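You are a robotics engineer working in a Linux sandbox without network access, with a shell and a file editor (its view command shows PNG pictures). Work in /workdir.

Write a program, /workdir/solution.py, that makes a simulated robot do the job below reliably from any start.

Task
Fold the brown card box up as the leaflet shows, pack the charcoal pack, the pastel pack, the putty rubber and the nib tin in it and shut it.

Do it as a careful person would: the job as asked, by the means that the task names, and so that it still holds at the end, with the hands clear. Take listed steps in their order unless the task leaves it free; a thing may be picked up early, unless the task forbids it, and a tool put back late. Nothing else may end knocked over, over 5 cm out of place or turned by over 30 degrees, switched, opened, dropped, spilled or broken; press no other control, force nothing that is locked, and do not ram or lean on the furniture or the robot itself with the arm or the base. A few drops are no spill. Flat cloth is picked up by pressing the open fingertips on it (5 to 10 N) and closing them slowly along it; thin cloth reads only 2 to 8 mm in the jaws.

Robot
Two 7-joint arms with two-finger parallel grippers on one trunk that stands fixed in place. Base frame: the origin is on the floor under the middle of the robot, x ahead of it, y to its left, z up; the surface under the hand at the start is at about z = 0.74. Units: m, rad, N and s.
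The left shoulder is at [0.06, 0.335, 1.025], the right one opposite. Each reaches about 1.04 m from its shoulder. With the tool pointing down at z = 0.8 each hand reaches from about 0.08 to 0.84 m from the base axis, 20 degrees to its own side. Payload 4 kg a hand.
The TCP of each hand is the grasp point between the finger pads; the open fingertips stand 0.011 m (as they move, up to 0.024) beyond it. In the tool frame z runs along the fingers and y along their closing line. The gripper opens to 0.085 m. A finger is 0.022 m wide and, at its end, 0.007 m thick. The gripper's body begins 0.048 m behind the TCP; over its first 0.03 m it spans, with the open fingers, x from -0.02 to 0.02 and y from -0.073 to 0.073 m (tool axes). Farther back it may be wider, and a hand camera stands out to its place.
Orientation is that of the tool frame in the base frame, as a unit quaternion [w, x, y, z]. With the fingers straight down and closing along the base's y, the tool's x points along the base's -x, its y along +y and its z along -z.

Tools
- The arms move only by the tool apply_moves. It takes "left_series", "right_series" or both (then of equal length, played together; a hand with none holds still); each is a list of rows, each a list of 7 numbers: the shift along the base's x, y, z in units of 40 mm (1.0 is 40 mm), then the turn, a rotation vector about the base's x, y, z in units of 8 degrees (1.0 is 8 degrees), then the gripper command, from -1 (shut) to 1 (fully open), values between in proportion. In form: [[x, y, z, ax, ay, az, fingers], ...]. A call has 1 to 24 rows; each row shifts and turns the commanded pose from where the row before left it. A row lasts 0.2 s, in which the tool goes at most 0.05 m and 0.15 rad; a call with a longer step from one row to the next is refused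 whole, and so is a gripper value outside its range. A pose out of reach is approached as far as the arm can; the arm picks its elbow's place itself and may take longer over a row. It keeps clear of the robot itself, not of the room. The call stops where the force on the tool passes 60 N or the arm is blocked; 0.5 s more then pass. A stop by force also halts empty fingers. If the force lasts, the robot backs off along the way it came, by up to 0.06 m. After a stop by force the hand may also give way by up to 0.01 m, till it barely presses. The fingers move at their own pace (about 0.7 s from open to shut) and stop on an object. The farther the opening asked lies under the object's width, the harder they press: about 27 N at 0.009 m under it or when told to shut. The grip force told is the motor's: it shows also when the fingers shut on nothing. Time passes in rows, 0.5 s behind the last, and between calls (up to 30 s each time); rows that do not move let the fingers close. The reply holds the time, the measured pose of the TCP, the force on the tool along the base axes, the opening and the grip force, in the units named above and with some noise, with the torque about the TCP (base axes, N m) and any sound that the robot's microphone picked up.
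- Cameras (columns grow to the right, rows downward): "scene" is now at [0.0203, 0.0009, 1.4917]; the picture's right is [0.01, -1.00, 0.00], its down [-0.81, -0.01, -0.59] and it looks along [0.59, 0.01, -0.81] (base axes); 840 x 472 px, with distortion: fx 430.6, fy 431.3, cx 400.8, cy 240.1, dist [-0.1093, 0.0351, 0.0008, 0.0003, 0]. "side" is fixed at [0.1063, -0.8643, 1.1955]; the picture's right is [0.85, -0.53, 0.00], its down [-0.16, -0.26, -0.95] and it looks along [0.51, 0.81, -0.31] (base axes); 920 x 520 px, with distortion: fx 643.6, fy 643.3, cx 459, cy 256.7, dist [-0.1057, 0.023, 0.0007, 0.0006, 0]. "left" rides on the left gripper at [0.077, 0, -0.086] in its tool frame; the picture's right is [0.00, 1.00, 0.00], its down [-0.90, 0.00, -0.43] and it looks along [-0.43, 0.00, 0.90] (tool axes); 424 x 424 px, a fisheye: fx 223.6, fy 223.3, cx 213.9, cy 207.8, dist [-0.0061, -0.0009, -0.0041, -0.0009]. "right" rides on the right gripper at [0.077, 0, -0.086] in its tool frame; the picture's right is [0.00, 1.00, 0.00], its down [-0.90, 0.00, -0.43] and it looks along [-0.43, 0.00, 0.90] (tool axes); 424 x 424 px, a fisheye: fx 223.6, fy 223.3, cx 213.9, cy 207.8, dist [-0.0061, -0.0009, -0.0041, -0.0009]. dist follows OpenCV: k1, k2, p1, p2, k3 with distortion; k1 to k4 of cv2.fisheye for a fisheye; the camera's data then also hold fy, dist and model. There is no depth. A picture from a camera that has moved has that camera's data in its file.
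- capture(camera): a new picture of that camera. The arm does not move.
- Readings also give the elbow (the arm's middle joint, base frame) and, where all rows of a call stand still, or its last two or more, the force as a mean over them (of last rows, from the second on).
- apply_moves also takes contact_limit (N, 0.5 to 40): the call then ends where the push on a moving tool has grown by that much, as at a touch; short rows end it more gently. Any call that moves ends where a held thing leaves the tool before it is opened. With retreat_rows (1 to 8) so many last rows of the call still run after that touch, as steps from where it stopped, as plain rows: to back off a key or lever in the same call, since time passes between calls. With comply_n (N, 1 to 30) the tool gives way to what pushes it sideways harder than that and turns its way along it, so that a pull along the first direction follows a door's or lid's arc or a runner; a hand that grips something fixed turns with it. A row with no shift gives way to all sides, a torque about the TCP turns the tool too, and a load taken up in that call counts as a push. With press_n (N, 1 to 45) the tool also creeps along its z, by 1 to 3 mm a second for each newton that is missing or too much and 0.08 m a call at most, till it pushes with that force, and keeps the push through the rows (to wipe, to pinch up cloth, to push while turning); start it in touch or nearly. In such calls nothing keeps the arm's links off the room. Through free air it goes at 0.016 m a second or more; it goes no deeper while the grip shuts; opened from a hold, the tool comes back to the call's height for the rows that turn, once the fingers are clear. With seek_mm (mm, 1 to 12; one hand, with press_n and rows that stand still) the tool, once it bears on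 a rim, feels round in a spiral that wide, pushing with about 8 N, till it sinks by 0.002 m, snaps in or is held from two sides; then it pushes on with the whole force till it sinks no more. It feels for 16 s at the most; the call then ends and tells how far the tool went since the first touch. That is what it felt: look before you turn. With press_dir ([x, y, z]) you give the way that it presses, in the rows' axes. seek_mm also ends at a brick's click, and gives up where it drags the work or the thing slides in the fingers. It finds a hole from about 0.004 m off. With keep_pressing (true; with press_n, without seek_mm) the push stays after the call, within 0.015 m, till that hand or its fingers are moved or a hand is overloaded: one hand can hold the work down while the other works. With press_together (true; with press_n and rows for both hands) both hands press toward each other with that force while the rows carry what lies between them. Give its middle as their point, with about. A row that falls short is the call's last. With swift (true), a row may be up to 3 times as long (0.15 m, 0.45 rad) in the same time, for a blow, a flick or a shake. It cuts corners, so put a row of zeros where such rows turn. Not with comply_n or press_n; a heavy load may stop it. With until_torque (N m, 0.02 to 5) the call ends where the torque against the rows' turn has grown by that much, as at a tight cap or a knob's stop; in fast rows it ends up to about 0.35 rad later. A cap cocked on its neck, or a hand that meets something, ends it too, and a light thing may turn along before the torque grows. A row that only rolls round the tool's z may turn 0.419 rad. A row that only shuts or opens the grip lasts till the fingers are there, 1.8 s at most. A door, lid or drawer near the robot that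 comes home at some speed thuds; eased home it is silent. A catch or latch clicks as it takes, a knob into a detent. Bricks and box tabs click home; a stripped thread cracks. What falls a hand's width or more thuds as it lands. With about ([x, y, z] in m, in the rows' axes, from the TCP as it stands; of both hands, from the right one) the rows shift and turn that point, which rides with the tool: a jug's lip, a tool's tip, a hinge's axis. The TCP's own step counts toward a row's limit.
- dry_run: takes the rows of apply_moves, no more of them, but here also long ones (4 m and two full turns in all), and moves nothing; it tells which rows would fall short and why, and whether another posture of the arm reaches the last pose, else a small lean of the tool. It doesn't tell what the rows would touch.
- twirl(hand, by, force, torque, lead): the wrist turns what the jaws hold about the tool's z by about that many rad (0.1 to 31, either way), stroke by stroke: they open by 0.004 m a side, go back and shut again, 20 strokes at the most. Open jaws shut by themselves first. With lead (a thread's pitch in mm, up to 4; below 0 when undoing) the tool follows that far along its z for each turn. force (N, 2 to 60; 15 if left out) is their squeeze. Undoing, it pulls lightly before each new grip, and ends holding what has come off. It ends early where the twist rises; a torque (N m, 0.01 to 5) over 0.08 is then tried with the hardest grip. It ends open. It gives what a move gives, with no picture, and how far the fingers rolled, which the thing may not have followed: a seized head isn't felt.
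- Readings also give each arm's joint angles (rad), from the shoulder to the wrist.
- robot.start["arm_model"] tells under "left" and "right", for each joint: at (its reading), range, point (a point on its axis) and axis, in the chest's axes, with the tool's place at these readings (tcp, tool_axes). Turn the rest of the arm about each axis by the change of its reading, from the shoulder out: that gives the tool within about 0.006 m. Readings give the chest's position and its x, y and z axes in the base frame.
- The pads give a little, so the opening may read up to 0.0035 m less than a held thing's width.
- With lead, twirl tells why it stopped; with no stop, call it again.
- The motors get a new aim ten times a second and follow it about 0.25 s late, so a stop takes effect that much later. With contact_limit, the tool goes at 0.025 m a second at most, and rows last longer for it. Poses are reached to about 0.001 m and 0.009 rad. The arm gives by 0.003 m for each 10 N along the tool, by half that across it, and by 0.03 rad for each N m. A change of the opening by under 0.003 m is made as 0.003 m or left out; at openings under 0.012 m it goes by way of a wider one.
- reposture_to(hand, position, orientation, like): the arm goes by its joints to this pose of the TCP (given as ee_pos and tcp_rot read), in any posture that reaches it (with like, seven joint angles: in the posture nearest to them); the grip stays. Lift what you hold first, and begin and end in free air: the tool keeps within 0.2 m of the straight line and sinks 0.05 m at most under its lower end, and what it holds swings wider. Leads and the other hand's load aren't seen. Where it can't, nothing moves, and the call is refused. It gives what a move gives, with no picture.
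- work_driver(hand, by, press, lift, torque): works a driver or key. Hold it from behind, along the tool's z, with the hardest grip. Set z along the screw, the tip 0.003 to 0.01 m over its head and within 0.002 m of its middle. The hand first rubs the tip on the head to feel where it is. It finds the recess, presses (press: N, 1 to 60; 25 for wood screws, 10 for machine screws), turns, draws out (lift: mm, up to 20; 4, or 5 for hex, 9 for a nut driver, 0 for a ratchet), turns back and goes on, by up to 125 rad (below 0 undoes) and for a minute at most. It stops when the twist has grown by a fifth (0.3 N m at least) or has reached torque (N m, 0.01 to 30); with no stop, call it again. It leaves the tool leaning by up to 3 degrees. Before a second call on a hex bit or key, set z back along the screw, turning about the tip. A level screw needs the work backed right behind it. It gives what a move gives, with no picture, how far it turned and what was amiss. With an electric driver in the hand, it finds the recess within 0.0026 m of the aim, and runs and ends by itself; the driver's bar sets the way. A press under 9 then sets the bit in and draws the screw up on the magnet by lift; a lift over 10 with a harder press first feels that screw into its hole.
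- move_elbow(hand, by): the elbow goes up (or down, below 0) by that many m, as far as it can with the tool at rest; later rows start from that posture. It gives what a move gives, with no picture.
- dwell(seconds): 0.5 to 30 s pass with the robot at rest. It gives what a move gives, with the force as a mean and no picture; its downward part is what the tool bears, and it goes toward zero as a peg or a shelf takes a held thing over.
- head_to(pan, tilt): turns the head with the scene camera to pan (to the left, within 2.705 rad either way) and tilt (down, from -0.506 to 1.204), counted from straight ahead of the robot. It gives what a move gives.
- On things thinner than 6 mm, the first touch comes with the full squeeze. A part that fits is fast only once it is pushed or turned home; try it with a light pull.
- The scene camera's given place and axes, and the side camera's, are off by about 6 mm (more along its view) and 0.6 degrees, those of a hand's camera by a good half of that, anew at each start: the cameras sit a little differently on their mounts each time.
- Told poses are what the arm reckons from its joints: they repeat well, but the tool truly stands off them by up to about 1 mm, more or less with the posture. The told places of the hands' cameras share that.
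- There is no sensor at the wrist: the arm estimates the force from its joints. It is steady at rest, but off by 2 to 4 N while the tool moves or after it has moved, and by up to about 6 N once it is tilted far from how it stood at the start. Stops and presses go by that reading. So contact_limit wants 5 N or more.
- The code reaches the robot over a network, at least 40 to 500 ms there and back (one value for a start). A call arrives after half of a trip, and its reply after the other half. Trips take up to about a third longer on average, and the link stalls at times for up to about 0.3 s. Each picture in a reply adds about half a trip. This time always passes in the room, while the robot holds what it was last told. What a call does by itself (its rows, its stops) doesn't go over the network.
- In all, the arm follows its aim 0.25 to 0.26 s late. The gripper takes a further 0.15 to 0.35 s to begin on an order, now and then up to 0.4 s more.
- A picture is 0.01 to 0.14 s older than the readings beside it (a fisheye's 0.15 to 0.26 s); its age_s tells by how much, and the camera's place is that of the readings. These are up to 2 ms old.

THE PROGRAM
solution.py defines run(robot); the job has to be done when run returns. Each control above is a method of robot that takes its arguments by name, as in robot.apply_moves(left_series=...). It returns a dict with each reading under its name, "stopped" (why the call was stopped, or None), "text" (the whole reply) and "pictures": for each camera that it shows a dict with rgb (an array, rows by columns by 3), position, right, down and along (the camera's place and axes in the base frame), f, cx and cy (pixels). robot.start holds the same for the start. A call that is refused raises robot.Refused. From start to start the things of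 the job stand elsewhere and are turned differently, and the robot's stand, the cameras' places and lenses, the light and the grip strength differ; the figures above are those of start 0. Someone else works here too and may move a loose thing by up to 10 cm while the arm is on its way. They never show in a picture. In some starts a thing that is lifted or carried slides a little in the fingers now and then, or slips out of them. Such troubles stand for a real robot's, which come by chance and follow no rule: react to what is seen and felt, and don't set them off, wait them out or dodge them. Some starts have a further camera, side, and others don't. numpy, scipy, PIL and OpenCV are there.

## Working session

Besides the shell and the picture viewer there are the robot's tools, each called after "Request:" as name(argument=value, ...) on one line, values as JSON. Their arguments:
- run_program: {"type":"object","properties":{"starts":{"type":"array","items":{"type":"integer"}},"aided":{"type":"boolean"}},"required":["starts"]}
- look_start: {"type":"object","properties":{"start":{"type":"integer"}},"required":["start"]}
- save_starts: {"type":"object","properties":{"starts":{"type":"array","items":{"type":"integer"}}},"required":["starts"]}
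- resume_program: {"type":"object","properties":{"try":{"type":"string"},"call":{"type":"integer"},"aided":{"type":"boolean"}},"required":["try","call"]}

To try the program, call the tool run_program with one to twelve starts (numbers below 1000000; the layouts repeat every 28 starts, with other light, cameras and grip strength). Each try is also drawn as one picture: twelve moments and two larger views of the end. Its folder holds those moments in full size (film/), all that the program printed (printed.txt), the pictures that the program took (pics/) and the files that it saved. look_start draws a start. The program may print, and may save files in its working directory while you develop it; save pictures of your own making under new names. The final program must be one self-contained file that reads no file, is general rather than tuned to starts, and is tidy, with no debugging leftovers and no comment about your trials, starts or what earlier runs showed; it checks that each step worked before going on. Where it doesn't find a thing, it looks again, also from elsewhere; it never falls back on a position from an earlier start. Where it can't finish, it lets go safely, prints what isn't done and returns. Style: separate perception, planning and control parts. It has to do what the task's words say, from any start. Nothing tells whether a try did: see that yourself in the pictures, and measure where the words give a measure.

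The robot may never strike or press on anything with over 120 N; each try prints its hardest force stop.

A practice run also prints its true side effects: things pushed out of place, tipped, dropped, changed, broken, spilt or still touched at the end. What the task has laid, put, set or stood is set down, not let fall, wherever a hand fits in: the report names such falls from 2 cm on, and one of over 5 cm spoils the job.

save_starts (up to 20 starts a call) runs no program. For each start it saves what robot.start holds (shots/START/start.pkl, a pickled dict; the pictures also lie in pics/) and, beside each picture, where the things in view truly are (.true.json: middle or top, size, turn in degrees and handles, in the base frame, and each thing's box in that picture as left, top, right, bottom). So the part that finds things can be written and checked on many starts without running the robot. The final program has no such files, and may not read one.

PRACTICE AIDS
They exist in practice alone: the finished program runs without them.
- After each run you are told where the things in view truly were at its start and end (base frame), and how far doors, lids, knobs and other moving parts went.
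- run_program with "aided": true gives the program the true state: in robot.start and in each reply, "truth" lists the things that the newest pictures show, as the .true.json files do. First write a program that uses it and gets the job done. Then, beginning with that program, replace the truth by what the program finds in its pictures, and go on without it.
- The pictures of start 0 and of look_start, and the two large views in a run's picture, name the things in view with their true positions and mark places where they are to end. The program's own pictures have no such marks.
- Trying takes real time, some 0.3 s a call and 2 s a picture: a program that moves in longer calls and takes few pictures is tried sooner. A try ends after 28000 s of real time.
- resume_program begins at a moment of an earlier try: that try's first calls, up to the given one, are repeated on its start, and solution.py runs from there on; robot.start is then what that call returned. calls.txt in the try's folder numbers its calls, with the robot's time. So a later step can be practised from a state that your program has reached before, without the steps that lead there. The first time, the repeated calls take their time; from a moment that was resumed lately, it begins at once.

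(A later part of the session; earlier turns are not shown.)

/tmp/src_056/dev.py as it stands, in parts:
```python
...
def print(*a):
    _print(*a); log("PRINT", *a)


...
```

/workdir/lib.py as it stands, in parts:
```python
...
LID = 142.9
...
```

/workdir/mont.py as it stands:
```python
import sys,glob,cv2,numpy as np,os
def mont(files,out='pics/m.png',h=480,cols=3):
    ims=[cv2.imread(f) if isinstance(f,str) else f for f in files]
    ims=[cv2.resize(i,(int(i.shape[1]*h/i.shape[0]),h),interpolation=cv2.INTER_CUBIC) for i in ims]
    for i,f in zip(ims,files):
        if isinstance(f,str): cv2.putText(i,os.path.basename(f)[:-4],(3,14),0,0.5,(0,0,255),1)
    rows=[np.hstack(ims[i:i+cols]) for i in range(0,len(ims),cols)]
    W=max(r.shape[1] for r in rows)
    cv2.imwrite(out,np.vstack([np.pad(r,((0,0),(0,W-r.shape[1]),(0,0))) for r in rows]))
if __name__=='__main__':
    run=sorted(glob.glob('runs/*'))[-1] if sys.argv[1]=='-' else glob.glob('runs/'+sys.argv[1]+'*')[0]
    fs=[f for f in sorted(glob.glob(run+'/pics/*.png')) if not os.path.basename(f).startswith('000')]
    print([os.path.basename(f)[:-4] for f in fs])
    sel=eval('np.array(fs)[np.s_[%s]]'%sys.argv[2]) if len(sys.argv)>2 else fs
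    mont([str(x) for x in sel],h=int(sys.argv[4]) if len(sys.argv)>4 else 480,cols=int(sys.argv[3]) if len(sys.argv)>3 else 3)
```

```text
truly, parts that move: brown card box back wall turns from 90 (shut) to 0 (open) degrees: -0 at the start, -1 to 90.7 on the way, 87.5 at the end; brown card box right back ear turns from 90 (shut) to 0 (open) degrees: 0 at the start, -27.9 to 158.9 on the way, 89.6 at the end; brown card box right side turns from 90 (shut) to 0 (open) degrees: 0 at the start, 0 to 146.5 on the way, 89.7 at the end; brown card box lid turns from 90 (shut) to 0 (open) degrees: 0 at the start, -0.8 to 95.1 on the way, 95.1 at the end; brown card box left back ear turns from 90 (shut) to 0 (open) degrees: 0 at the start, -27.9 to 160.2 on the way, 89.5 at the end; brown card box left side turns from 90 (shut) to 0 (open) degrees: 0 at the start, 0 to 146.7 on the way, 89.7 at the end; brown card box front wall turns from 90 (shut) to 0 (open) degrees: -0 at the start, -0 to 90.7 on the way, 89.5 at the end; brown card box right lid wing turns from 90 (shut) to 0 (open) degrees: 0 at the start, 0 to 159.4 on the way, 94.2 at the end
Trying to pack the pastel pack: it slipped out of the fingers.
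The box is folded, packed and shut.

start 143: the program ran to its end; ended at 1400 s after 493 calls; force stops 0; side effects: none; picture: runs/056_start143/film.png
truly, at the start (base frame, m): brown card box middle [0.46, 0.129, 0.741], turned -73.0 degrees; charcoal pack middle [0.461, -0.291, 0.757], turned -138.0 degrees; brown card box inside top [0.462, 0.13, 0.743], turned -73.0 degrees; pastel pack middle [0.418, -0.236, 0.757], turned -140.0 degrees; putty rubber middle [0.374, -0.181, 0.756], turned -143.0 degrees; nib tin middle [0.331, -0.126, 0.757], turned -142.0 degrees; brown card box right back ear middle [0.589, 0.049, 0.741], turned to 0.0 degrees (shut 90.0, open 0.0); brown card box back wall middle [0.556, 0.159, 0.741], turned to -0.0 degrees (shut 90.0, open 0.0); brown card box right side middle [0.494, 0.019, 0.741], turned to 0.0 degrees (shut 90.0, open 0.0); brown card box right lid wing middle [0.68, 0.087, 0.741], turned to 0.0 degrees (shut 90.0, open 0.0); brown card box lid middle [0.647, 0.187, 0.741], turned to 0.0 degrees (shut 90.0, open 0.0); goods board middle [0.394, -0.206, 0.744], turned -142.0 degrees; brown card box front wall middle [0.364, 0.1, 0.741], turned to -0.0 degrees (shut 90.0, open 0.0); brown card box right front ear middle [0.396, -0.011, 0.741], turned to -0.0 degrees (shut 90.0, open 0.0); brown card box left back ear middle [0.521, 0.268, 0.741], turned to 0.0 degrees (shut 90.0, open 0.0); brown card box left side middle [0.426, 0.239, 0.741], turned to 0.0 degrees (shut 90.0, open 0.0)
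truly, at the end (base frame, m): brown card box middle [0.491, 0.088, 0.741], turned 0.0 degrees; charcoal pack middle [0.486, 0.092, 0.752], turned -89.0 degrees; brown card box inside top [0.491, 0.089, 0.743], turned 0.0 degrees; pastel pack middle [0.442, 0.095, 0.752], turned -91.0 degrees; putty rubber middle [0.54, 0.066, 0.751], turned -90.0 degrees; nib tin middle [0.542, 0.119, 0.752], turned -172.0 degrees; goods board middle [0.396, -0.206, 0.744], turned -142.0 degrees; brown card box left back ear middle [0.427, 0.162, 0.765], turned to 89.6 degrees (shut 90.0, open 0.0); brown card box back wall middle [0.492, 0.165, 0.765], turned to 87.5 degrees (shut 90.0, open 0.0); brown card box right back ear middle [0.557, 0.161, 0.765], turned to 89.7 degrees (shut 90.0, open 0.0); yellow t-shirt middle [0.532, 0.684, 0.775], its own corners (two of the hem, then the upper outer ends) [[0.507, 0.744, 0.741], [0.554, 0.693, 0.741], [0.52, 0.58, 0.742], [0.492, 0.66, 0.741]], the middle of its top edge [0.511, 0.668, 0.817], 17% lying open; brown card box lid middle [0.491, 0.095, 0.785], turned to 95.1 degrees (shut 90.0, open 0.0); brown card box left lid wing middle [0.406, 0.093, 0.767], turned to 94.8 degrees (shut 90.0, open 0.0); brown card box left side middle [0.4, 0.088, 0.765], turned to 89.7 degrees (shut 90.0, open 0.0); brown card box wall top middle [0.491, 0.014, 0.789], turned to 78.0 degrees (shut 90.0, open 0.0); brown card box left front ear middle [0.428, 0.015, 0.765], turned to 89.6 degrees (shut 90.0, open 0.0)
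truly, parts that move: brown card box right back ear turns from 90 (shut) to 0 (open) degrees: 0 at the start, -27.9 to 157 on the way, 89.7 at the end; brown card box back wall turns from 90 (shut) to 0 (open) degrees: -0 at the start, -1.2 to 90.8 on the way, 87.5 at the end; brown card box right side turns from 90 (shut) to 0 (open) degrees: 0 at the start, 0 to 146.5 on the way, 89.7 at the end; brown card box right lid wing turns from 90 (shut) to 0 (open) degrees: 0 at the start, 0 to 159.3 on the way, 93.9 at the end; brown card box lid turns from 90 (shut) to 0 (open) degrees: 0 at the start, -0.8 to 95.1 on the way, 95.1 at the end; brown card box front wall turns from 90 (shut) to 0 (open) degrees: -0 at the start, -0 to 90.7 on the way, 89.5 at the end; brown card box right front ear turns from 90 (shut) to 0 (open) degrees: -0 at the start, -27.9 to 158.5 on the way, 89.6 at the end; brown card box left back ear turns from 90 (shut) to 0 (open) degrees: 0 at the start, -26 to 157.2 on the way, 89.6 at the end
The box is folded, packed and shut.

start 144: the program ran to its end; ended at 1332 s after 506 calls; force stops 0; side effects: none; picture: runs/056_start144/film.png
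truly, at the start (base frame, m): brown card box middle [0.503, 0.227, 0.741], turned -105.0 degrees; charcoal pack middle [0.567, -0.249, 0.757], turned 168.0 degrees; brown card box inside top [0.505, 0.226, 0.743], turned -105.0 degrees; pastel pack middle [0.586, -0.182, 0.757], turned 166.0 degrees; putty rubber middle [0.605, -0.114, 0.756], turned 163.0 degrees; nib tin middle [0.624, -0.047, 0.757], turned 164.0 degrees; brown card box left side middle [0.534, 0.338, 0.741], turned to 0.0 degrees (shut 90.0, open 0.0); brown card box front wall middle [0.407, 0.253, 0.741], turned to -0.0 degrees (shut 90.0, open 0.0); brown card box left front ear middle [0.435, 0.365, 0.741], turned to -0.0 degrees (shut 90.0, open 0.0); brown card box back wall middle [0.6, 0.2, 0.741], turned to -0.0 degrees (shut 90.0, open 0.0); brown card box left back ear middle [0.63, 0.311, 0.741], turned to 0.0 degrees (shut 90.0, open 0.0); brown card box wall top middle [0.381, 0.261, 0.741], turned to -0.0 degrees (shut 90.0, open 0.0); brown card box inner wall middle [0.355, 0.268, 0.741], turned to 0.0 degrees (shut 90.0, open 0.0); goods board middle [0.596, -0.145, 0.744], turned 164.0 degrees; brown card box right side middle [0.473, 0.116, 0.741], turned to 0.0 degrees (shut 90.0, open 0.0); brown card box right front ear middle [0.374, 0.143, 0.741], turned to -0.0 degrees (shut 90.0, open 0.0)
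truly, at the end (base frame, m): brown card box middle [0.483, 0.116, 0.741], turned -10.0 degrees; charcoal pack middle [0.478, 0.122, 0.752], turned 82.0 degrees; brown card box inside top [0.483, 0.117, 0.743], turned -10.0 degrees; pastel pack middle [0.435, 0.129, 0.752], turned 80.0 degrees; putty rubber middle [0.528, 0.086, 0.751], turned 79.0 degrees; nib tin middle [0.537, 0.136, 0.752], turned 125.0 degrees; brown card box left back ear middle [0.432, 0.199, 0.765], turned to 89.7 degrees (shut 90.0, open 0.0); brown card box back wall middle [0.497, 0.192, 0.765], turned to 87.5 degrees (shut 90.0, open 0.0); brown card box left lid wing middle [0.4, 0.135, 0.767], turned to 94.9 degrees (shut 90.0, open 0.0); brown card box left side middle [0.393, 0.132, 0.765], turned to 89.7 degrees (shut 90.0, open 0.0); brown card box right back ear middle [0.56, 0.176, 0.765], turned to 89.8 degrees (shut 90.0, open 0.0); brown card box lid middle [0.484, 0.123, 0.785], turned to 95.1 degrees (shut 90.0, open 0.0); goods board middle [0.596, -0.145, 0.744], turned 164.0 degrees; brown card box right lid wing middle [0.569, 0.105, 0.767], turned to 92.1 degrees (shut 90.0, open 0.0); brown card box right side middle [0.573, 0.1, 0.765], turned to 89.7 degrees (shut 90.0, open 0.0); brown card box left front ear middle [0.409, 0.054, 0.765], turned to 89.6 degrees (shut 90.0, open 0.0)
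truly, parts that move: brown card box left side turns from 90 (shut) to 0 (open) degrees: 0 at the start, 0 to 146.4 on the way, 89.7 at the end; brown card box front wall turns from 90 (shut) to 0 (open) degrees: -0 at the start, -0 to 90.7 on the way, 89.5 at the end; brown card box left front ear turns from 90 (shut) to 0 (open) degrees: -0 at the start, -27.9 to 157.4 on the way, 89.6 at the end; brown card box back wall turns from 90 (shut) to 0 (open) degrees: -0 at the start, -1.1 to 90.8 on the way, 87.5 at the end; brown card box left back ear turns from 90 (shut) to 0 (open) degrees: 0 at the start, -27.9 to 157.9 on the way, 89.7 at the end; brown card box wall top turns from 90 (shut) to 0 (open) degrees: -0 at the start, -0 to 81.6 on the way, 77.6 at the end; brown card box inner wall turns from 90 (shut) to 0 (open) degrees: 0 at the start, 0 to 128.5 on the way, 101.4 at the end; brown card box right side turns from 90 (shut) to 0 (open) degrees: 0 at the start, 0 to 145.7 on the way, 89.7 at the end
Trying to pack the pastel pack: the fingers did not get down beside it.
The box is folded, packed and shut.

start 145: the program ran to its end; ended at 1310 s after 497 calls; force stops 0; side effects: none; picture: runs/056_start145/film.png
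truly, at the start (base frame, m): brown card box middle [0.428, 0.158, 0.741], turned -118.0 degrees; charcoal pack middle [0.353, -0.074, 0.757], turned 17.0 degrees; brown card box inside top [0.429, 0.157, 0.743], turned -118.0 degrees; pastel pack middle [0.37, -0.142, 0.757], turned 15.0 degrees; putty rubber middle [0.387, -0.21, 0.756], turned 13.0 degrees; nib tin middle [0.403, -0.278, 0.757], turned 14.0 degrees; brown card box back wall middle [0.516, 0.11, 0.741], turned to -0.0 degrees (shut 90.0, open 0.0); brown card box right side middle [0.373, 0.056, 0.741], turned to 0.0 degrees (shut 90.0, open 0.0); brown card box right back ear middle [0.461, 0.009, 0.741], turned to 0.0 degrees (shut 90.0, open 0.0); goods board middle [0.379, -0.179, 0.744], turned 14.0 degrees; box leaflet middle [0.776, -0.25, 0.873], turned -84.0 degrees; brown card box lid middle [0.6, 0.065, 0.741], turned to 0.0 degrees (shut 90.0, open 0.0); brown card box front wall middle [0.34, 0.205, 0.741], turned to -0.0 degrees (shut 90.0, open 0.0); brown card box right lid wing middle [0.553, -0.029, 0.741], turned to 0.0 degrees (shut 90.0, open 0.0); brown card box left side middle [0.483, 0.259, 0.741], turned to 0.0 degrees (shut 90.0, open 0.0); brown card box right front ear middle [0.283, 0.105, 0.741], turned to -0.0 degrees (shut 90.0, open 0.0)
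truly, at the end (base frame, m): brown card box middle [0.482, 0.116, 0.741], turned -11.0 degrees; charcoal pack middle [0.48, 0.123, 0.752], turned -100.0 degrees; brown card box inside top [0.483, 0.118, 0.743], turned -11.0 degrees; pastel pack middle [0.434, 0.126, 0.752], turned -101.0 degrees; putty rubber middle [0.528, 0.084, 0.751], turned -101.0 degrees; nib tin middle [0.538, 0.135, 0.752], turned -27.0 degrees; goods board middle [0.379, -0.179, 0.744], turned 14.0 degrees; brown card box left back ear middle [0.432, 0.2, 0.765], turned to 89.4 degrees (shut 90.0, open 0.0); brown card box back wall middle [0.496, 0.192, 0.765], turned to 87.5 degrees (shut 90.0, open 0.0); brown card box left lid wing middle [0.399, 0.136, 0.767], turned to 94.9 degrees (shut 90.0, open 0.0); brown card box left side middle [0.392, 0.133, 0.765], turned to 89.7 degrees (shut 90.0, open 0.0); brown card box right back ear middle [0.56, 0.176, 0.765], turned to 89.5 degrees (shut 90.0, open 0.0); brown card box lid middle [0.484, 0.123, 0.785], turned to 95.1 degrees (shut 90.0, open 0.0); yellow t-shirt middle [0.532, 0.684, 0.775], its own corners (two of the hem, then the upper outer ends) [[0.507, 0.744, 0.741], [0.554, 0.693, 0.741], [0.52, 0.58, 0.742], [0.492, 0.66, 0.741]], the middle of its top edge [0.511, 0.668, 0.817], 17% lying open; brown card box right lid wing middle [0.568, 0.105, 0.767], turned to 91.8 degrees (shut 90.0, open 0.0); brown card box left front ear middle [0.408, 0.055, 0.765], turned to 89.6 degrees (shut 90.0, open 0.0)
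truly, parts that move: brown card box back wall turns from 90 (shut) to 0 (open) degrees: -0 at the start, -1 to 90.8 on the way, 87.5 at the end; brown card box right side turns from 90 (shut) to 0 (open) degrees: 0 at the start, 0 to 146.5 on the way, 89.7 at the end; brown card box right back ear turns from 90 (shut) to 0 (open) degrees: 0 at the start, -27.9 to 158.8 on the way, 89.5 at the end; brown card box lid turns from 90 (shut) to 0 (open) degrees: 0 at the start, -1 to 95.2 on the way, 95.1 at the end; brown card box front wall turns from 90 (shut) to 0 (open) degrees: -0 at the start, -0 to 90.7 on the way, 89.5 at the end; brown card box right lid wing turns from 90 (shut) to 0 (open) degrees: 0 at the start, 0 to 155.8 on the way, 91.8 at the end; brown card box left side turns from 90 (shut) to 0 (open) degrees: 0 at the start, 0 to 144.7 on the way, 89.7 at the end; brown card box right front ear turns from 90 (shut) to 0 (open) degrees: -0 at the start, -27.9 to 158.2 on the way, 89.6 at the end
The box is folded, packed and shut.

start 147: the program ran to its end; ended at 1389 s after 539 calls; force stops 0; side effects: none; picture: runs/056_start147/film.png
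truly, at the start (base frame, m): brown card box middle [0.383, 0.016, 0.741], turned -34.0 degrees; charcoal pack middle [0.554, -0.386, 0.757], turned -131.0 degrees; brown card box inside top [0.384, 0.017, 0.743], turned -34.0 degrees; pastel pack middle [0.504, -0.337, 0.757], turned -133.0 degrees; putty rubber middle [0.454, -0.288, 0.756], turned -135.0 degrees; nib tin middle [0.404, -0.239, 0.757], turned -134.0 degrees; goods board middle [0.477, -0.31, 0.744], turned -134.0 degrees; brown card box right back ear middle [0.534, 0.033, 0.741], turned to 0.0 degrees (shut 90.0, open 0.0); brown card box right side middle [0.478, -0.049, 0.741], turned to 0.0 degrees (shut 90.0, open 0.0); brown card box right lid wing middle [0.582, 0.12, 0.741], turned to 0.0 degrees (shut 90.0, open 0.0); brown card box back wall middle [0.44, 0.099, 0.741], turned to -0.0 degrees (shut 90.0, open 0.0); brown card box right front ear middle [0.42, -0.134, 0.741], turned to -0.0 degrees (shut 90.0, open 0.0); brown card box lid middle [0.493, 0.177, 0.741], turned to 0.0 degrees (shut 90.0, open 0.0); brown card box front wall middle [0.327, -0.067, 0.741], turned to -0.0 degrees (shut 90.0, open 0.0); brown card box wall top middle [0.311, -0.089, 0.741], turned to -0.0 degrees (shut 90.0, open 0.0); box leaflet middle [0.852, -0.339, 0.873], turned -78.0 degrees
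truly, at the end (base frame, m): brown card box middle [0.483, 0.096, 0.741], turned -1.0 degrees; charcoal pack middle [0.477, 0.099, 0.752], turned -90.0 degrees; brown card box inside top [0.483, 0.098, 0.743], turned -1.0 degrees; pastel pack middle [0.431, 0.103, 0.752], turned -91.0 degrees; putty rubber middle [0.53, 0.073, 0.751], turned -91.0 degrees; nib tin middle [0.532, 0.124, 0.752], turned -167.0 degrees; goods board middle [0.481, -0.313, 0.744], turned -134.0 degrees; yellow t-shirt middle [0.532, 0.584, 0.775], its own corners (two of the hem, then the upper outer ends) [[0.507, 0.644, 0.741], [0.554, 0.593, 0.741], [0.52, 0.48, 0.741], [0.492, 0.56, 0.741]], the middle of its top edge [0.511, 0.568, 0.817], 17% lying open; brown card box left back ear middle [0.418, 0.17, 0.765], turned to 89.6 degrees (shut 90.0, open 0.0); brown card box back wall middle [0.484, 0.174, 0.765], turned to 87.5 degrees (shut 90.0, open 0.0); brown card box right back ear middle [0.549, 0.169, 0.765], turned to 89.7 degrees (shut 90.0, open 0.0); brown card box lid middle [0.483, 0.103, 0.785], turned to 95.1 degrees (shut 90.0, open 0.0); brown card box left lid wing middle [0.398, 0.102, 0.767], turned to 95.3 degrees (shut 90.0, open 0.0); brown card box left side middle [0.391, 0.097, 0.765], turned to 89.7 degrees (shut 90.0, open 0.0); brown card box right lid wing middle [0.569, 0.101, 0.767], turned to 93.1 degrees (shut 90.0, open 0.0); brown card box right side middle [0.575, 0.096, 0.765], turned to 89.7 degrees (shut 90.0, open 0.0)
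truly, parts that move: brown card box right back ear turns from 90 (shut) to 0 (open) degrees: 0 at the start, -24.7 to 156.9 on the way, 89.7 at the end; brown card box right side turns from 90 (shut) to 0 (open) degrees: 0 at the start, 0 to 145 on the way, 89.7 at the end; brown card box right lid wing turns from 90 (shut) to 0 (open) degrees: 0 at the start, 0 to 158.3 on the way, 93.1 at the end; brown card box back wall turns from 90 (shut) to 0 (open) degrees: -0 at the start, -1.1 to 90.6 on the way, 87.5 at the end; brown card box right front ear turns from 90 (shut) to 0 (open) degrees: -0 at the start, -24.7 to 161.1 on the way, 89.6 at the end; brown card box lid turns from 90 (shut) to 0 (open) degrees: 0 at the start, -1.1 to 95.1 on the way, 95.1 at the end; brown card box front wall turns from 90 (shut) to 0 (open) degrees: -0 at the start, -0 to 90.8 on the way, 89.5 at the end; brown card box wall top turns from 90 (shut) to 0 (open) degrees: -0 at the start, -0 to 83.1 on the way, 79.1 at the end
Trying to pack the nib tin: the right hand closed and missed it.
The box is folded, packed and shut.

start 151: the program ran to its end; ended at 1345 s after 494 calls; force stops 0; side effects: none; picture: runs/056_start151/film.png
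truly, at the start (base frame, m): brown card box middle [0.459, 0.068, 0.741], turned -80.0 degrees; charcoal pack middle [0.481, -0.203, 0.757], turned 103.0 degrees; brown card box inside top [0.461, 0.069, 0.743], turned -80.0 degrees; pastel pack middle [0.551, -0.192, 0.757], turned 100.0 degrees; putty rubber middle [0.62, -0.181, 0.756], turned 98.0 degrees; nib tin middle [0.689, -0.169, 0.757], turned 99.0 degrees; brown card box back wall middle [0.558, 0.086, 0.741], turned to -0.0 degrees (shut 90.0, open 0.0); brown card box left back ear middle [0.538, 0.199, 0.741], turned to 0.0 degrees (shut 90.0, open 0.0); brown card box lid middle [0.652, 0.102, 0.741], turned to -0.0 degrees (shut 90.0, open 0.0); brown card box right back ear middle [0.578, -0.027, 0.741], turned to 0.0 degrees (shut 90.0, open 0.0); brown card box left side middle [0.439, 0.182, 0.741], turned to 0.0 degrees (shut 90.0, open 0.0); goods board middle [0.588, -0.186, 0.744], turned 99.0 degrees; brown card box right side middle [0.479, -0.045, 0.741], turned to 0.0 degrees (shut 90.0, open 0.0); brown card box left lid wing middle [0.636, 0.206, 0.741], turned to 0.0 degrees (shut 90.0, open 0.0); brown card box right lid wing middle [0.673, 0.0, 0.741], turned to 0.0 degrees (shut 90.0, open 0.0); brown card box front wall middle [0.361, 0.051, 0.741], turned to -0.0 degrees (shut 90.0, open 0.0)
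truly, at the end (base frame, m): brown card box middle [0.492, 0.083, 0.741], turned -1.0 degrees; charcoal pack middle [0.486, 0.087, 0.752], turned 91.0 degrees; brown card box inside top [0.492, 0.085, 0.743], turned -1.0 degrees; pastel pack middle [0.442, 0.088, 0.752], turned 89.0 degrees; putty rubber middle [0.538, 0.061, 0.751], turned 88.0 degrees; nib tin middle [0.541, 0.11, 0.752], turned 68.0 degrees; brown card box left back ear middle [0.428, 0.158, 0.765], turned to 89.6 degrees (shut 90.0, open 0.0); brown card box back wall middle [0.493, 0.161, 0.765], turned to 87.5 degrees (shut 90.0, open 0.0); goods board middle [0.588, -0.186, 0.744], turned 99.0 degrees; brown card box right back ear middle [0.558, 0.156, 0.765], turned to 89.7 degrees (shut 90.0, open 0.0); yellow t-shirt middle [0.632, 0.634, 0.775], its own corners (two of the hem, then the upper outer ends) [[0.606, 0.694, 0.741], [0.654, 0.644, 0.741], [0.62, 0.531, 0.742], [0.592, 0.61, 0.741]], the middle of its top edge [0.611, 0.619, 0.817], 17% lying open; brown card box left lid wing middle [0.407, 0.089, 0.767], turned to 95.4 degrees (shut 90.0, open 0.0); brown card box lid middle [0.492, 0.09, 0.785], turned to 95.1 degrees (shut 90.0, open 0.0); brown card box left side middle [0.401, 0.085, 0.765], turned to 89.7 degrees (shut 90.0, open 0.0); brown card box wall top middle [0.491, 0.01, 0.789], turned to 77.6 degrees (shut 90.0, open 0.0); brown card box left front ear middle [0.429, 0.011, 0.765], turned to 89.6 degrees (shut 90.0, open 0.0)
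truly, parts that move: brown card box back wall turns from 90 (shut) to 0 (open) degrees: -0 at the start, -1.2 to 90.6 on the way, 87.5 at the end; brown card box left back ear turns from 90 (shut) to 0 (open) degrees: 0 at the start, -28.7 to 158 on the way, 89.6 at the end; brown card box lid turns from 90 (shut) to 0 (open) degrees: -0 at the start, -1.4 to 95.1 on the way, 95.1 at the end; brown card box right back ear turns from 90 (shut) to 0 (open) degrees: 0 at the start, -26.6 to 158 on the way, 89.7 at the end; brown card box left side turns from 90 (shut) to 0 (open) degrees: 0 at the start, 0 to 146.9 on the way, 89.7 at the end; brown card box right side turns from 90 (shut) to 0 (open) degrees: 0 at the start, 0 to 145.7 on the way, 89.7 at the end; brown card box left lid wing turns from 90 (shut) to 0 (open) degrees: 0 at the start, 0 to 162 on the way, 95.4 at the end; brown card box right lid wing turns from 90 (shut) to 0 (open) degrees: 0 at the start, 0 to 156.3 on the way, 92.3 at the end
The box is folded, packed and shut.

start 159: the program ran to its end; ended at 1250 s after 497 calls; force stops 0; side effects: none; picture: runs/056_start159/film.png
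truly, at the start (base frame, m): brown card box middle [0.506, 0.115, 0.741], turned -108.0 degrees; charcoal pack middle [0.543, -0.136, 0.757], turned -90.0 degrees; brown card box inside top [0.508, 0.115, 0.743], turned -108.0 degrees; pastel pack middle [0.473, -0.132, 0.757], turned -92.0 degrees; putty rubber middle [0.404, -0.128, 0.756], turned -94.0 degrees; nib tin middle [0.334, -0.124, 0.757], turned -93.0 degrees; brown card box left side middle [0.542, 0.224, 0.741], turned to 0.0 degrees (shut 90.0, open 0.0); brown card box left front ear middle [0.445, 0.257, 0.741], turned to -0.0 degrees (shut 90.0, open 0.0); brown card box front wall middle [0.411, 0.147, 0.741], turned to -0.0 degrees (shut 90.0, open 0.0); brown card box left back ear middle [0.637, 0.193, 0.741], turned to 0.0 degrees (shut 90.0, open 0.0); brown card box back wall middle [0.601, 0.084, 0.741], turned to -0.0 degrees (shut 90.0, open 0.0); brown card box wall top middle [0.385, 0.155, 0.741], turned to -0.0 degrees (shut 90.0, open 0.0); brown card box inner wall middle [0.36, 0.164, 0.741], turned to 0.0 degrees (shut 90.0, open 0.0); brown card box right side middle [0.47, 0.006, 0.741], turned to 0.0 degrees (shut 90.0, open 0.0); goods board middle [0.436, -0.13, 0.744], turned -93.0 degrees; brown card box right front ear middle [0.373, 0.038, 0.741], turned to -0.0 degrees (shut 90.0, open 0.0)
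truly, at the end (base frame, m): brown card box middle [0.482, 0.117, 0.741], turned -10.0 degrees; charcoal pack middle [0.479, 0.121, 0.752], turned -99.0 degrees; brown card box inside top [0.482, 0.119, 0.743], turned -10.0 degrees; pastel pack middle [0.434, 0.131, 0.752], turned -100.0 degrees; putty rubber middle [0.528, 0.087, 0.751], turned -101.0 degrees; nib tin middle [0.537, 0.136, 0.752], turned -133.0 degrees; brown card box left back ear middle [0.431, 0.201, 0.765], turned to 89.4 degrees (shut 90.0, open 0.0); goods board middle [0.436, -0.13, 0.744], turned -93.0 degrees; brown card box back wall middle [0.496, 0.193, 0.765], turned to 87.5 degrees (shut 90.0, open 0.0); brown card box left lid wing middle [0.399, 0.137, 0.767], turned to 95.9 degrees (shut 90.0, open 0.0); brown card box left side middle [0.392, 0.134, 0.765], turned to 89.7 degrees (shut 90.0, open 0.0); brown card box right back ear middle [0.559, 0.177, 0.765], turned to 89.6 degrees (shut 90.0, open 0.0); brown card box lid middle [0.483, 0.124, 0.785], turned to 95.1 degrees (shut 90.0, open 0.0); yellow t-shirt middle [0.532, 0.684, 0.775], its own corners (two of the hem, then the upper outer ends) [[0.506, 0.744, 0.741], [0.554, 0.693, 0.741], [0.52, 0.581, 0.742], [0.492, 0.66, 0.741]], the middle of its top edge [0.511, 0.668, 0.817], 17% lying open; brown card box right lid wing middle [0.567, 0.106, 0.767], turned to 93.6 degrees (shut 90.0, open 0.0); brown card box right side middle [0.572, 0.1, 0.765], turned to 89.7 degrees (shut 90.0, open 0.0)
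truly, parts that move: brown card box left side turns from 90 (shut) to 0 (open) degrees: 0 at the start, 0 to 146 on the way, 89.7 at the end; brown card box left front ear turns from 90 (shut) to 0 (open) degrees: -0 at the start, -27.4 to 161.2 on the way, 89.6 at the end; brown card box front wall turns from 90 (shut) to 0 (open) degrees: -0 at the start, -0 to 90.7 on the way, 89.4 at the end; brown card box left back ear turns from 90 (shut) to 0 (open) degrees: 0 at the start, -27.4 to 160.2 on the way, 89.4 at the end; brown card box back wall turns from 90 (shut) to 0 (open) degrees: -0 at the start, -1 to 91.1 on the way, 87.5 at the end; brown card box wall top turns from 90 (shut) to 0 (open) degrees: -0 at the start, -0 to 90.4 on the way, 84.7 at the end; brown card box inner wall turns from 90 (shut) to 0 (open) degrees: 0 at the start, 0 to 127.1 on the way, 94.4 at the end; brown card box right side turns from 90 (shut) to 0 (open) degrees: 0 at the start, 0 to 145.3 on the way, 89.7 at the end
The box is folded, packed and shut.

start 160: the program ran to its end; ended at 1346 s after 496 calls; force stops 0; side effects: none; picture: runs/056_start160/film.png
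truly, at the start (base frame, m): brown card box middle [0.39, 0.221, 0.741], turned -35.0 degrees; charcoal pack middle [0.381, -0.219, 0.757], turned -174.0 degrees; brown card box inside top [0.391, 0.222, 0.743], turned -35.0 degrees; pastel pack middle [0.378, -0.149, 0.757], turned -176.0 degrees; putty rubber middle [0.374, -0.079, 0.756], turned -178.0 degrees; nib tin middle [0.371, -0.009, 0.757], turned -177.0 degrees; goods board middle [0.376, -0.111, 0.744], turned -177.0 degrees; brown card box right back ear middle [0.541, 0.237, 0.741], turned to 0.0 degrees (shut 90.0, open 0.0); brown card box right side middle [0.485, 0.155, 0.741], turned to 0.0 degrees (shut 90.0, open 0.0); brown card box back wall middle [0.448, 0.303, 0.741], turned to -0.0 degrees (shut 90.0, open 0.0); box leaflet middle [0.765, -0.257, 0.873], turned -98.0 degrees; brown card box right lid wing middle [0.59, 0.323, 0.741], turned to 0.0 degrees (shut 90.0, open 0.0); brown card box lid middle [0.502, 0.381, 0.741], turned to 0.0 degrees (shut 90.0, open 0.0); brown card box right front ear middle [0.426, 0.071, 0.741], turned to -0.0 degrees (shut 90.0, open 0.0); brown card box front wall middle [0.333, 0.139, 0.741], turned to -0.0 degrees (shut 90.0, open 0.0); brown card box left back ear middle [0.353, 0.369, 0.741], turned to 0.0 degrees (shut 90.0, open 0.0)
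truly, at the end (base frame, m): brown card box middle [0.482, 0.125, 0.741], turned -1.0 degrees; charcoal pack middle [0.477, 0.129, 0.752], turned 89.0 degrees; brown card box inside top [0.482, 0.127, 0.743], turned -1.0 degrees; pastel pack middle [0.431, 0.128, 0.752], turned 89.0 degrees; putty rubber middle [0.528, 0.101, 0.751], turned 90.0 degrees; nib tin middle [0.532, 0.155, 0.752], turned 152.0 degrees; brown card box left back ear middle [0.418, 0.2, 0.765], turned to 89.4 degrees (shut 90.0, open 0.0); brown card box back wall middle [0.483, 0.203, 0.765], turned to 87.5 degrees (shut 90.0, open 0.0); goods board middle [0.376, -0.111, 0.744], turned -177.0 degrees; brown card box right back ear middle [0.548, 0.198, 0.765], turned to 89.4 degrees (shut 90.0, open 0.0); brown card box lid middle [0.482, 0.133, 0.785], turned to 95.1 degrees (shut 90.0, open 0.0); brown card box left lid wing middle [0.397, 0.132, 0.767], turned to 95.5 degrees (shut 90.0, open 0.0); brown card box left side middle [0.39, 0.127, 0.765], turned to 89.7 degrees (shut 90.0, open 0.0); brown card box right lid wing middle [0.568, 0.129, 0.767], turned to 93.7 degrees (shut 90.0, open 0.0); brown card box right side middle [0.573, 0.124, 0.765], turned to 89.7 degrees (shut 90.0, open 0.0); box leaflet middle [0.765, -0.257, 0.873], turned -98.0 degrees
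truly, parts that move: brown card box right back ear turns from 90 (shut) to 0 (open) degrees: 0 at the start, -21.1 to 157.6 on the way, 89.4 at the end; brown card box right side turns from 90 (shut) to 0 (open) degrees: 0 at the start, 0 to 143.7 on the way, 89.7 at the end; brown card box back wall turns from 90 (shut) to 0 (open) degrees: -0 at the start, -0.9 to 90.6 on the way, 87.5 at the end; brown card box right lid wing turns from 90 (shut) to 0 (open) degrees: 0 at the start, 0 to 158.9 on the way, 93.7 at the end; brown card box lid turns from 90 (shut) to 0 (open) degrees: 0 at the start, -1.1 to 95.2 on the way, 95.1 at the end; brown card box right front ear turns from 90 (shut) to 0 (open) degrees: -0 at the start, -21.2 to 158.9 on the way, 89.6 at the end; brown card box front wall turns from 90 (shut) to 0 (open) degrees: -0 at the start, -0 to 90.7 on the way, 89.4 at the end; brown card box left back ear turns from 90 (shut) to 0 (open) degrees: 0 at the start, -27.4 to 156.8 on the way, 89.4 at the end
The box is folded, packed and shut.

start 185: the program ran to its end; ended at 1266 s after 497 calls; force stops 0; side effects: none; picture: runs/056_start185/film.png
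truly, at the start (base frame, m): brown card box middle [0.559, 0.112, 0.741], turned -41.0 degrees; charcoal pack middle [0.538, -0.341, 0.757], turned -140.0 degrees; brown card box inside top [0.56, 0.113, 0.743], turned -41.0 degrees; pastel pack middle [0.497, -0.284, 0.757], turned -142.0 degrees; putty rubber middle [0.455, -0.228, 0.756], turned -145.0 degrees; nib tin middle [0.413, -0.172, 0.757], turned -144.0 degrees; brown card box left front ear middle [0.405, 0.109, 0.741], turned to -0.0 degrees (shut 90.0, open 0.0); goods board middle [0.474, -0.254, 0.744], turned -144.0 degrees; brown card box left side middle [0.471, 0.187, 0.741], turned to 0.0 degrees (shut 90.0, open 0.0); brown card box front wall middle [0.494, 0.035, 0.741], turned to -0.0 degrees (shut 90.0, open 0.0); brown card box wall top middle [0.476, 0.015, 0.741], turned to -0.0 degrees (shut 90.0, open 0.0); brown card box inner wall middle [0.459, -0.005, 0.741], turned to 0.0 degrees (shut 90.0, open 0.0); brown card box left back ear middle [0.537, 0.262, 0.741], turned to 0.0 degrees (shut 90.0, open 0.0); brown card box back wall middle [0.624, 0.188, 0.741], turned to -0.0 degrees (shut 90.0, open 0.0); brown card box right front ear middle [0.58, -0.041, 0.741], turned to -0.0 degrees (shut 90.0, open 0.0); brown card box right side middle [0.646, 0.037, 0.741], turned to 0.0 degrees (shut 90.0, open 0.0)
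truly, at the end (base frame, m): brown card box middle [0.493, 0.096, 0.741], turned -1.0 degrees; charcoal pack middle [0.487, 0.099, 0.752], turned -90.0 degrees; brown card box inside top [0.493, 0.098, 0.743], turned -1.0 degrees; pastel pack middle [0.443, 0.099, 0.752], turned -92.0 degrees; putty rubber middle [0.54, 0.075, 0.751], turned -91.0 degrees; nib tin middle [0.543, 0.123, 0.752], turned -174.0 degrees; goods board middle [0.474, -0.254, 0.744], turned -144.0 degrees; brown card box left back ear middle [0.429, 0.171, 0.765], turned to 89.6 degrees (shut 90.0, open 0.0); brown card box back wall middle [0.494, 0.174, 0.765], turned to 87.5 degrees (shut 90.0, open 0.0); brown card box right back ear middle [0.559, 0.168, 0.765], turned to 89.7 degrees (shut 90.0, open 0.0); brown card box left lid wing middle [0.408, 0.103, 0.767], turned to 96.0 degrees (shut 90.0, open 0.0); brown card box lid middle [0.493, 0.103, 0.785], turned to 95.1 degrees (shut 90.0, open 0.0); brown card box left side middle [0.401, 0.098, 0.765], turned to 89.7 degrees (shut 90.0, open 0.0); yellow t-shirt middle [0.632, 0.634, 0.775], its own corners (two of the hem, then the upper outer ends) [[0.606, 0.694, 0.741], [0.654, 0.644, 0.741], [0.62, 0.531, 0.742], [0.592, 0.61, 0.741]], the middle of its top edge [0.611, 0.619, 0.817], 17% lying open; brown card box right lid wing middle [0.578, 0.1, 0.767], turned to 94.5 degrees (shut 90.0, open 0.0); brown card box wall top middle [0.491, 0.023, 0.789], turned to 78.9 degrees (shut 90.0, open 0.0)
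truly, parts that move: brown card box left front ear turns from 90 (shut) to 0 (open) degrees: -0 at the start, -27.2 to 158 on the way, 89.6 at the end; brown card box left side turns from 90 (shut) to 0 (open) degrees: 0 at the start, 0 to 145.9 on the way, 89.7 at the end; brown card box front wall turns from 90 (shut) to 0 (open) degrees: -0 at the start, -0 to 90.7 on the way, 89.6 at the end; brown card box wall top turns from 90 (shut) to 0 (open) degrees: -0 at the start, -0 to 81.3 on the way, 78.9 at the end; brown card box inner wall turns from 90 (shut) to 0 (open) degrees: 0 at the start, 0 to 128 on the way, 101.4 at the end; brown card box left back ear turns from 90 (shut) to 0 (open) degrees: 0 at the start, -27.2 to 160 on the way, 89.6 at the end; brown card box back wall turns from 90 (shut) to 0 (open) degrees: -0 at the start, -0.9 to 90.6 on the way, 87.5 at the end; brown card box right front ear turns from 90 (shut) to 0 (open) degrees: -0 at the start, -27.1 to 158.6 on the way, 89.6 at the end
The box is folded, packed and shut.

start 213: the program ran to its end; ended at 1589 s after 543 calls; force stops 0; side effects: none; picture: runs/056_start213/film.png
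truly, at the start (base frame, m): brown card box middle [0.559, 0.112, 0.741], turned -41.0 degrees; charcoal pack middle [0.538, -0.341, 0.757], turned -140.0 degrees; brown card box inside top [0.56, 0.113, 0.743], turned -41.0 degrees; pastel pack middle [0.497, -0.284, 0.757], turned -142.0 degrees; putty rubber middle [0.455, -0.228, 0.756], turned -145.0 degrees; nib tin middle [0.413, -0.172, 0.757], turned -144.0 degrees; goods board middle [0.474, -0.254, 0.744], turned -144.0 degrees; brown card box left front ear middle [0.405, 0.109, 0.741], turned to -0.0 degrees (shut 90.0, open 0.0); brown card box front wall middle [0.494, 0.035, 0.741], turned to -0.0 degrees (shut 90.0, open 0.0); brown card box wall top middle [0.476, 0.015, 0.741], turned to -0.0 degrees (shut 90.0, open 0.0); brown card box left side middle [0.471, 0.187, 0.741], turned to 0.0 degrees (shut 90.0, open 0.0); brown card box inner wall middle [0.459, -0.005, 0.741], turned to 0.0 degrees (shut 90.0, open 0.0); brown card box right front ear middle [0.58, -0.041, 0.741], turned to -0.0 degrees (shut 90.0, open 0.0); brown card box left back ear middle [0.537, 0.262, 0.741], turned to 0.0 degrees (shut 90.0, open 0.0); brown card box back wall middle [0.624, 0.188, 0.741], turned to -0.0 degrees (shut 90.0, open 0.0); brown card box right side middle [0.646, 0.037, 0.741], turned to 0.0 degrees (shut 90.0, open 0.0)
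truly, at the end (base frame, m): brown card box middle [0.421, 0.158, 0.741], turned -1.0 degrees; charcoal pack middle [0.415, 0.163, 0.752], turned -89.0 degrees; brown card box inside top [0.421, 0.159, 0.743], turned -1.0 degrees; pastel pack middle [0.37, 0.162, 0.752], turned -93.0 degrees; putty rubber middle [0.468, 0.134, 0.751], turned -91.0 degrees; nib tin middle [0.469, 0.186, 0.752], turned -174.0 degrees; goods board middle [0.474, -0.254, 0.744], turned -144.0 degrees; brown card box back wall middle [0.422, 0.235, 0.765], turned to 87.6 degrees (shut 90.0, open 0.0); brown card box left back ear middle [0.357, 0.231, 0.765], turned to 90.8 degrees (shut 90.0, open 0.0); brown card box right back ear middle [0.487, 0.229, 0.765], turned to 91.0 degrees (shut 90.0, open 0.0); brown card box lid middle [0.421, 0.165, 0.785], turned to 95.0 degrees (shut 90.0, open 0.0); brown card box left lid wing middle [0.335, 0.164, 0.767], turned to 94.5 degrees (shut 90.0, open 0.0); brown card box left side middle [0.329, 0.159, 0.765], turned to 89.8 degrees (shut 90.0, open 0.0); brown card box right lid wing middle [0.506, 0.161, 0.767], turned to 95.4 degrees (shut 90.0, open 0.0); brown card box right side middle [0.512, 0.156, 0.765], turned to 89.8 degrees (shut 90.0, open 0.0); brown card box wall top middle [0.419, 0.084, 0.789], turned to 77.2 degrees (shut 90.0, open 0.0)
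truly, parts that move: brown card box left front ear turns from 90 (shut) to 0 (open) degrees: -0 at the start, -24.6 to 158.1 on the way, 89.6 at the end; brown card box front wall turns from 90 (shut) to 0 (open) degrees: -0 at the start, -0 to 90.7 on the way, 89.6 at the end; brown card box wall top turns from 90 (shut) to 0 (open) degrees: -0 at the start, -0 to 81.3 on the way, 77.2 at the end; brown card box left side turns from 90 (shut) to 0 (open) degrees: 0 at the start, 0 to 144.9 on the way, 89.8 at the end; brown card box inner wall turns from 90 (shut) to 0 (open) degrees: 0 at the start, 0 to 127.4 on the way, 101.8 at the end; brown card box right front ear turns from 90 (shut) to 0 (open) degrees: -0 at the start, -27.3 to 157.9 on the way, 89.6 at the end; brown card box left back ear turns from 90 (shut) to 0 (open) degrees: 0 at the start, -24.6 to 158 on the way, 90.8 at the end; brown card box back wall turns from 90 (shut) to 0 (open) degrees: -0 at the start, -1.1 to 90.6 on the way, 87.6 at the end
The box is folded, packed and shut.
```

```bash
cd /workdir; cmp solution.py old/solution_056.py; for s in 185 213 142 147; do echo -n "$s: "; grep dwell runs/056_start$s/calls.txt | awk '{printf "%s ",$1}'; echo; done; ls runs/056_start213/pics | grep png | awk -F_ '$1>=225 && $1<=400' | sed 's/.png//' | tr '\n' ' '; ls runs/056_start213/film
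```

```text
185: 45 87 114 124 154 164 261 285 310 336 488 
213: 45 87 114 124 154 164 261 286 308 330 355 380 533 
142: 45 86 113 123 152 162 260 284 309 335 521 
147: 45 86 112 122 151 161 191 288 313 338 363 530 
225_left 230_scene 231_left 236_scene 237_right 261_scene 264_left 268_scene 269_left 278_scene 281_left 285_scene 286_left 291_scene 292_right 301_scene 304_left 308_scene 309_right 314_scene 315_left 326_scene 329_left 333_scene 334_right 339_scene 340_left 348_scene 351_left 355_scene 356_right 361_scene 362_left 370_scene 373_left 377_scene 378_right 383_scene 384_left 395_scene 398_left 00_0s.png
01_166s.png
02_342s.png
03_639s.png
04_974s.png
05_1194s.png
06_1294s.png
07_1380s.png
08_1464s.png
09_1497s.png
10_1506s.png
11_1589s.png
```

```bash
cd /workdir; python3 - <<'E'
from mont import *
d='runs/056_start213/pics/'
fs=('304_left','329_left','351_left','373_left','398_left','340_left')
ims=[cv2.imread(d+f+'.png') for f in fs]
ims=[i[90:340,90:340] if k<5 else i for k,i in enumerate(ims)]
for i,f in zip(ims,fs): cv2.putText(i,f,(3,14),0,0.5,(0,0,255),1)
mont([np.ascontiguousarray(i) for i in ims],h=400,cols=3)
E
grep -h "^look.*'LF'" runs/04[4-9]*/log.txt runs/05*/log.txt | sed "s/.*'LF': (\([0-9-]*\), \([0-9-]*\)).*/\1\/\2/" | tr '\n' ' '; echo; grep -h "^look.*'[LR]LW'" runs/04[4-9]*/log.txt runs/05*/log.txt | sed "s/.*LW': (\([0-9-]*\), \([0-9-]*\)).*/\1\/\2/" | tr '\n' ' '
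```

```text
65/52 61/53 62/53 60/53 56/56 61/47 58/47 62/52 56/58 62/45 62/51 60/51 61/56 63/55 63/54 61/53 63/51 61/33 62/58 61/53 56/48 61/54 62/54 55/46 61/61 65/54 62/61 59/53 59/61 63/45 63/61 62/55 61/61 
96/96 94/94 95/96 95/93 97/93 94/96 97/97 92/92 94/93 95/96 96/96 93/93 96/96 93/93 96/97 100/97 96/93 93/96 96/97 94/93 96/95 95/96 96/95 94/93 96/95 95/94 95/96 94/92 98/96 94/94 96/95 95/95 96/95 94/94 95/95 95/96 96/96 94/93 95/94 92/92 96/95 95/96 96/95 95/96 96/95 94/93 96/95 98/98 95/96 96/94 94/96 95/93 96/93 94/96 97/96 92/90 96/95 96/97 98/93 95/95 96/95 95/96 96/95 96/97 
```

View /workdir/pics/m.png

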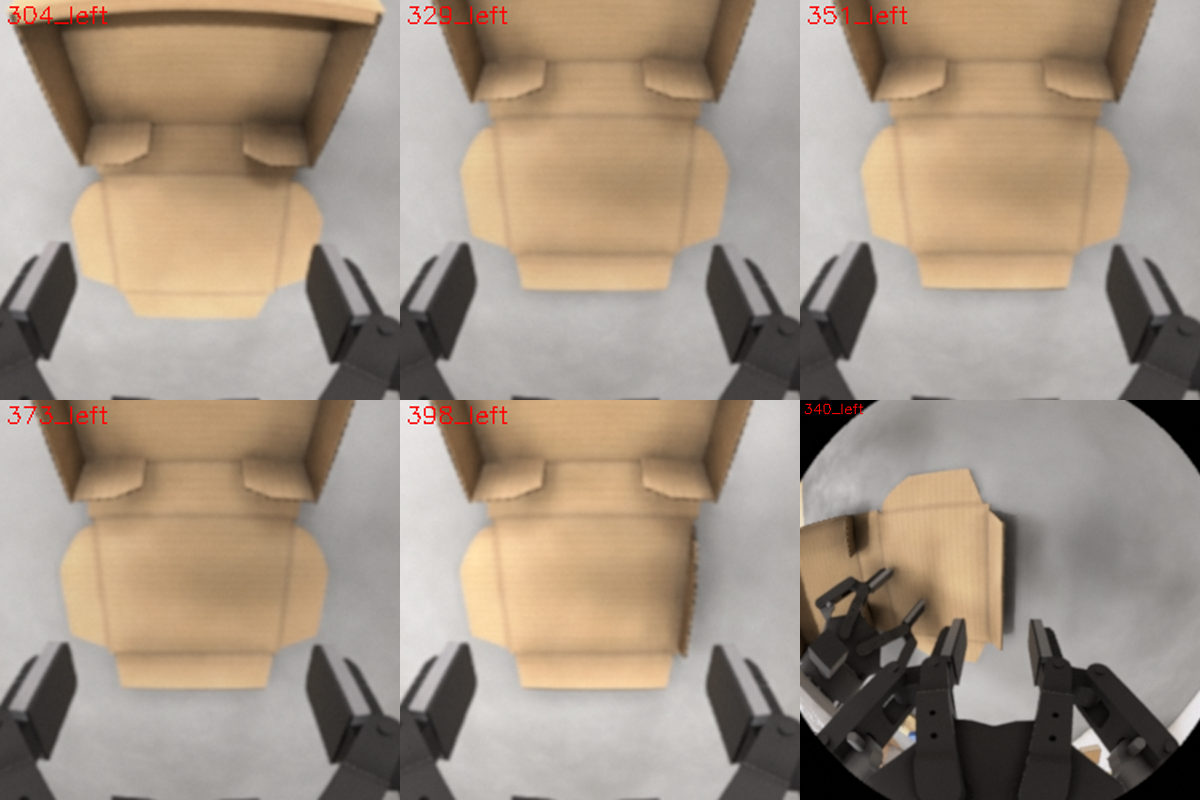

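```bash
cd /workdir; cat > /tmp/h1.py <<'E'
import glob,re,collections,numpy as np
D=collections.defaultdict(list)
for f in glob.glob('/workdir/runs/04[4-9]*/log.txt')+glob.glob('/workdir/runs/05*/log.txt'):
    step=''
    for l in open(f):
        if l.startswith('# '): step=l.split()[1]
        m=re.match(r'look .*?(\{.*?\})',l)
        if m:
            d=eval(m[1])
            if 'LID' in d: d={'BW+LID':tuple(np.add(d['BW'],d['LID']))}
            for k,v in d.items():
                if isinstance(v,tuple): D[step,re.sub('^[LR](?=S|BE|FE|LW)','',k)].append(v)
thr={('raise_sides','S'):75,('fold_ears','S'):80,('fold_ears','BE'):84,('fold_ears','FE'):84,('lock_front','FW'):82,('fold_back_wall','BW'):25,('fold_lid_flaps','LW'):87,('fold_lid_flaps','LF'):42,('shut','BW+LID'):174,('pack','BW'):25}
for k,t in thr.items():
    v=np.array(D[k]); good=v[v[:,0]>t]; bad=v[v[:,0]<=t]
    print(k,'thr',t,'n',len(good),'lowest readings (true,read)',[tuple(map(int,x)) for x in good[np.argsort(good[:,1])[:6]]],'max read',good[:,1].max(),'| below: highest',[tuple(map(int,x)) for x in bad[np.argsort(-bad[:,1])[:3]]])
E
python3 /tmp/h1.py; sed -n 160,200p runs/056_start147/calls.txt | awk '{printf "%s:%s ",$1,substr($4,1,4)}'; ls runs/056_start147/pics | grep png | awk -F_ '$1>=130 && $1<=225' | sed 's/.png//' | tr '\n' ' '
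```

```text
('raise_sides', 'S') thr 75 n 133 lowest readings (true,read) [(85, 83), (84, 84), (84, 84), (84, 84), (84, 85), (86, 85)] max read 89 | below: highest [(0, 4), (0, 4), (0, 3)]
('fold_ears', 'S') thr 80 n 140 lowest readings (true,read) [(85, 84), (86, 84), (86, 84), (85, 85), (85, 85), (86, 85)] max read 89 | below: highest [(78, 82), (75, 76)]
('fold_ears', 'BE') thr 84 n 103 lowest readings (true,read) [(90, 90), (91, 90), (90, 91), (90, 92), (91, 92), (91, 92)] max read 100 | below: highest [(83, 87), (83, 87), (83, 87)]
('fold_ears', 'FE') thr 84 n 105 lowest readings (true,read) [(86, 83), (92, 90), (91, 91), (91, 91), (94, 91), (95, 91)] max read 96 | below: highest [(83, 80), (82, 80), (-9, -6)]
('lock_front', 'FW') thr 82 n 33 lowest readings (true,read) [(89, 86), (89, 87), (89, 87), (89, 89), (89, 89), (89, 89)] max read 90 | below: highest []
('fold_back_wall', 'BW') thr 25 n 33 lowest readings (true,read) [(36, 34), (36, 34), (34, 34), (36, 34), (35, 34), (36, 34)] max read 37 | below: highest [(0, 0), (0, 0)]
('fold_lid_flaps', 'LW') thr 87 n 64 lowest readings (true,read) [(92, 90), (92, 92), (94, 92), (92, 92), (93, 93), (97, 93)] max read 98 | below: highest []
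('fold_lid_flaps', 'LF') thr 42 n 33 lowest readings (true,read) [(61, 33), (62, 45), (63, 45), (55, 46), (61, 47), (58, 47)] max read 61 | below: highest []
('shut', 'BW+LID') thr 174 n 29 lowest readings (true,read) [(181, 179), (183, 181), (183, 182), (183, 182), (183, 182), (183, 182)] max read 184 | below: highest [(8, 8)]
('pack', 'BW') thr 25 n 110 lowest readings (true,read) [(36, 34), (36, 34), (36, 34), (36, 34), (36, 34), (36, 34)] max read 38 | below: highest []
160:appl 161:dwel 162:appl 163:appl 164:appl 165:appl 166:appl 167:appl 168:appl 169:appl 170:capt 171:repo 172:appl 173:capt 174:appl 175:repo 176:appl 177:capt 178:capt 179:appl 180:appl 181:repo 182:appl 183:capt 184:capt 185:appl 186:appl 187:appl 188:appl 189:appl 190:appl 191:dwel 192:appl 193:appl 194:appl 195:appl 196:appl 197:appl 198:appl 199:capt 200:repo 130_left 158_scene 161_left 165_scene 166_left 171_scene 172_right 201_scene 204_left 208_scene 209_right 214_scene 215_left 
```

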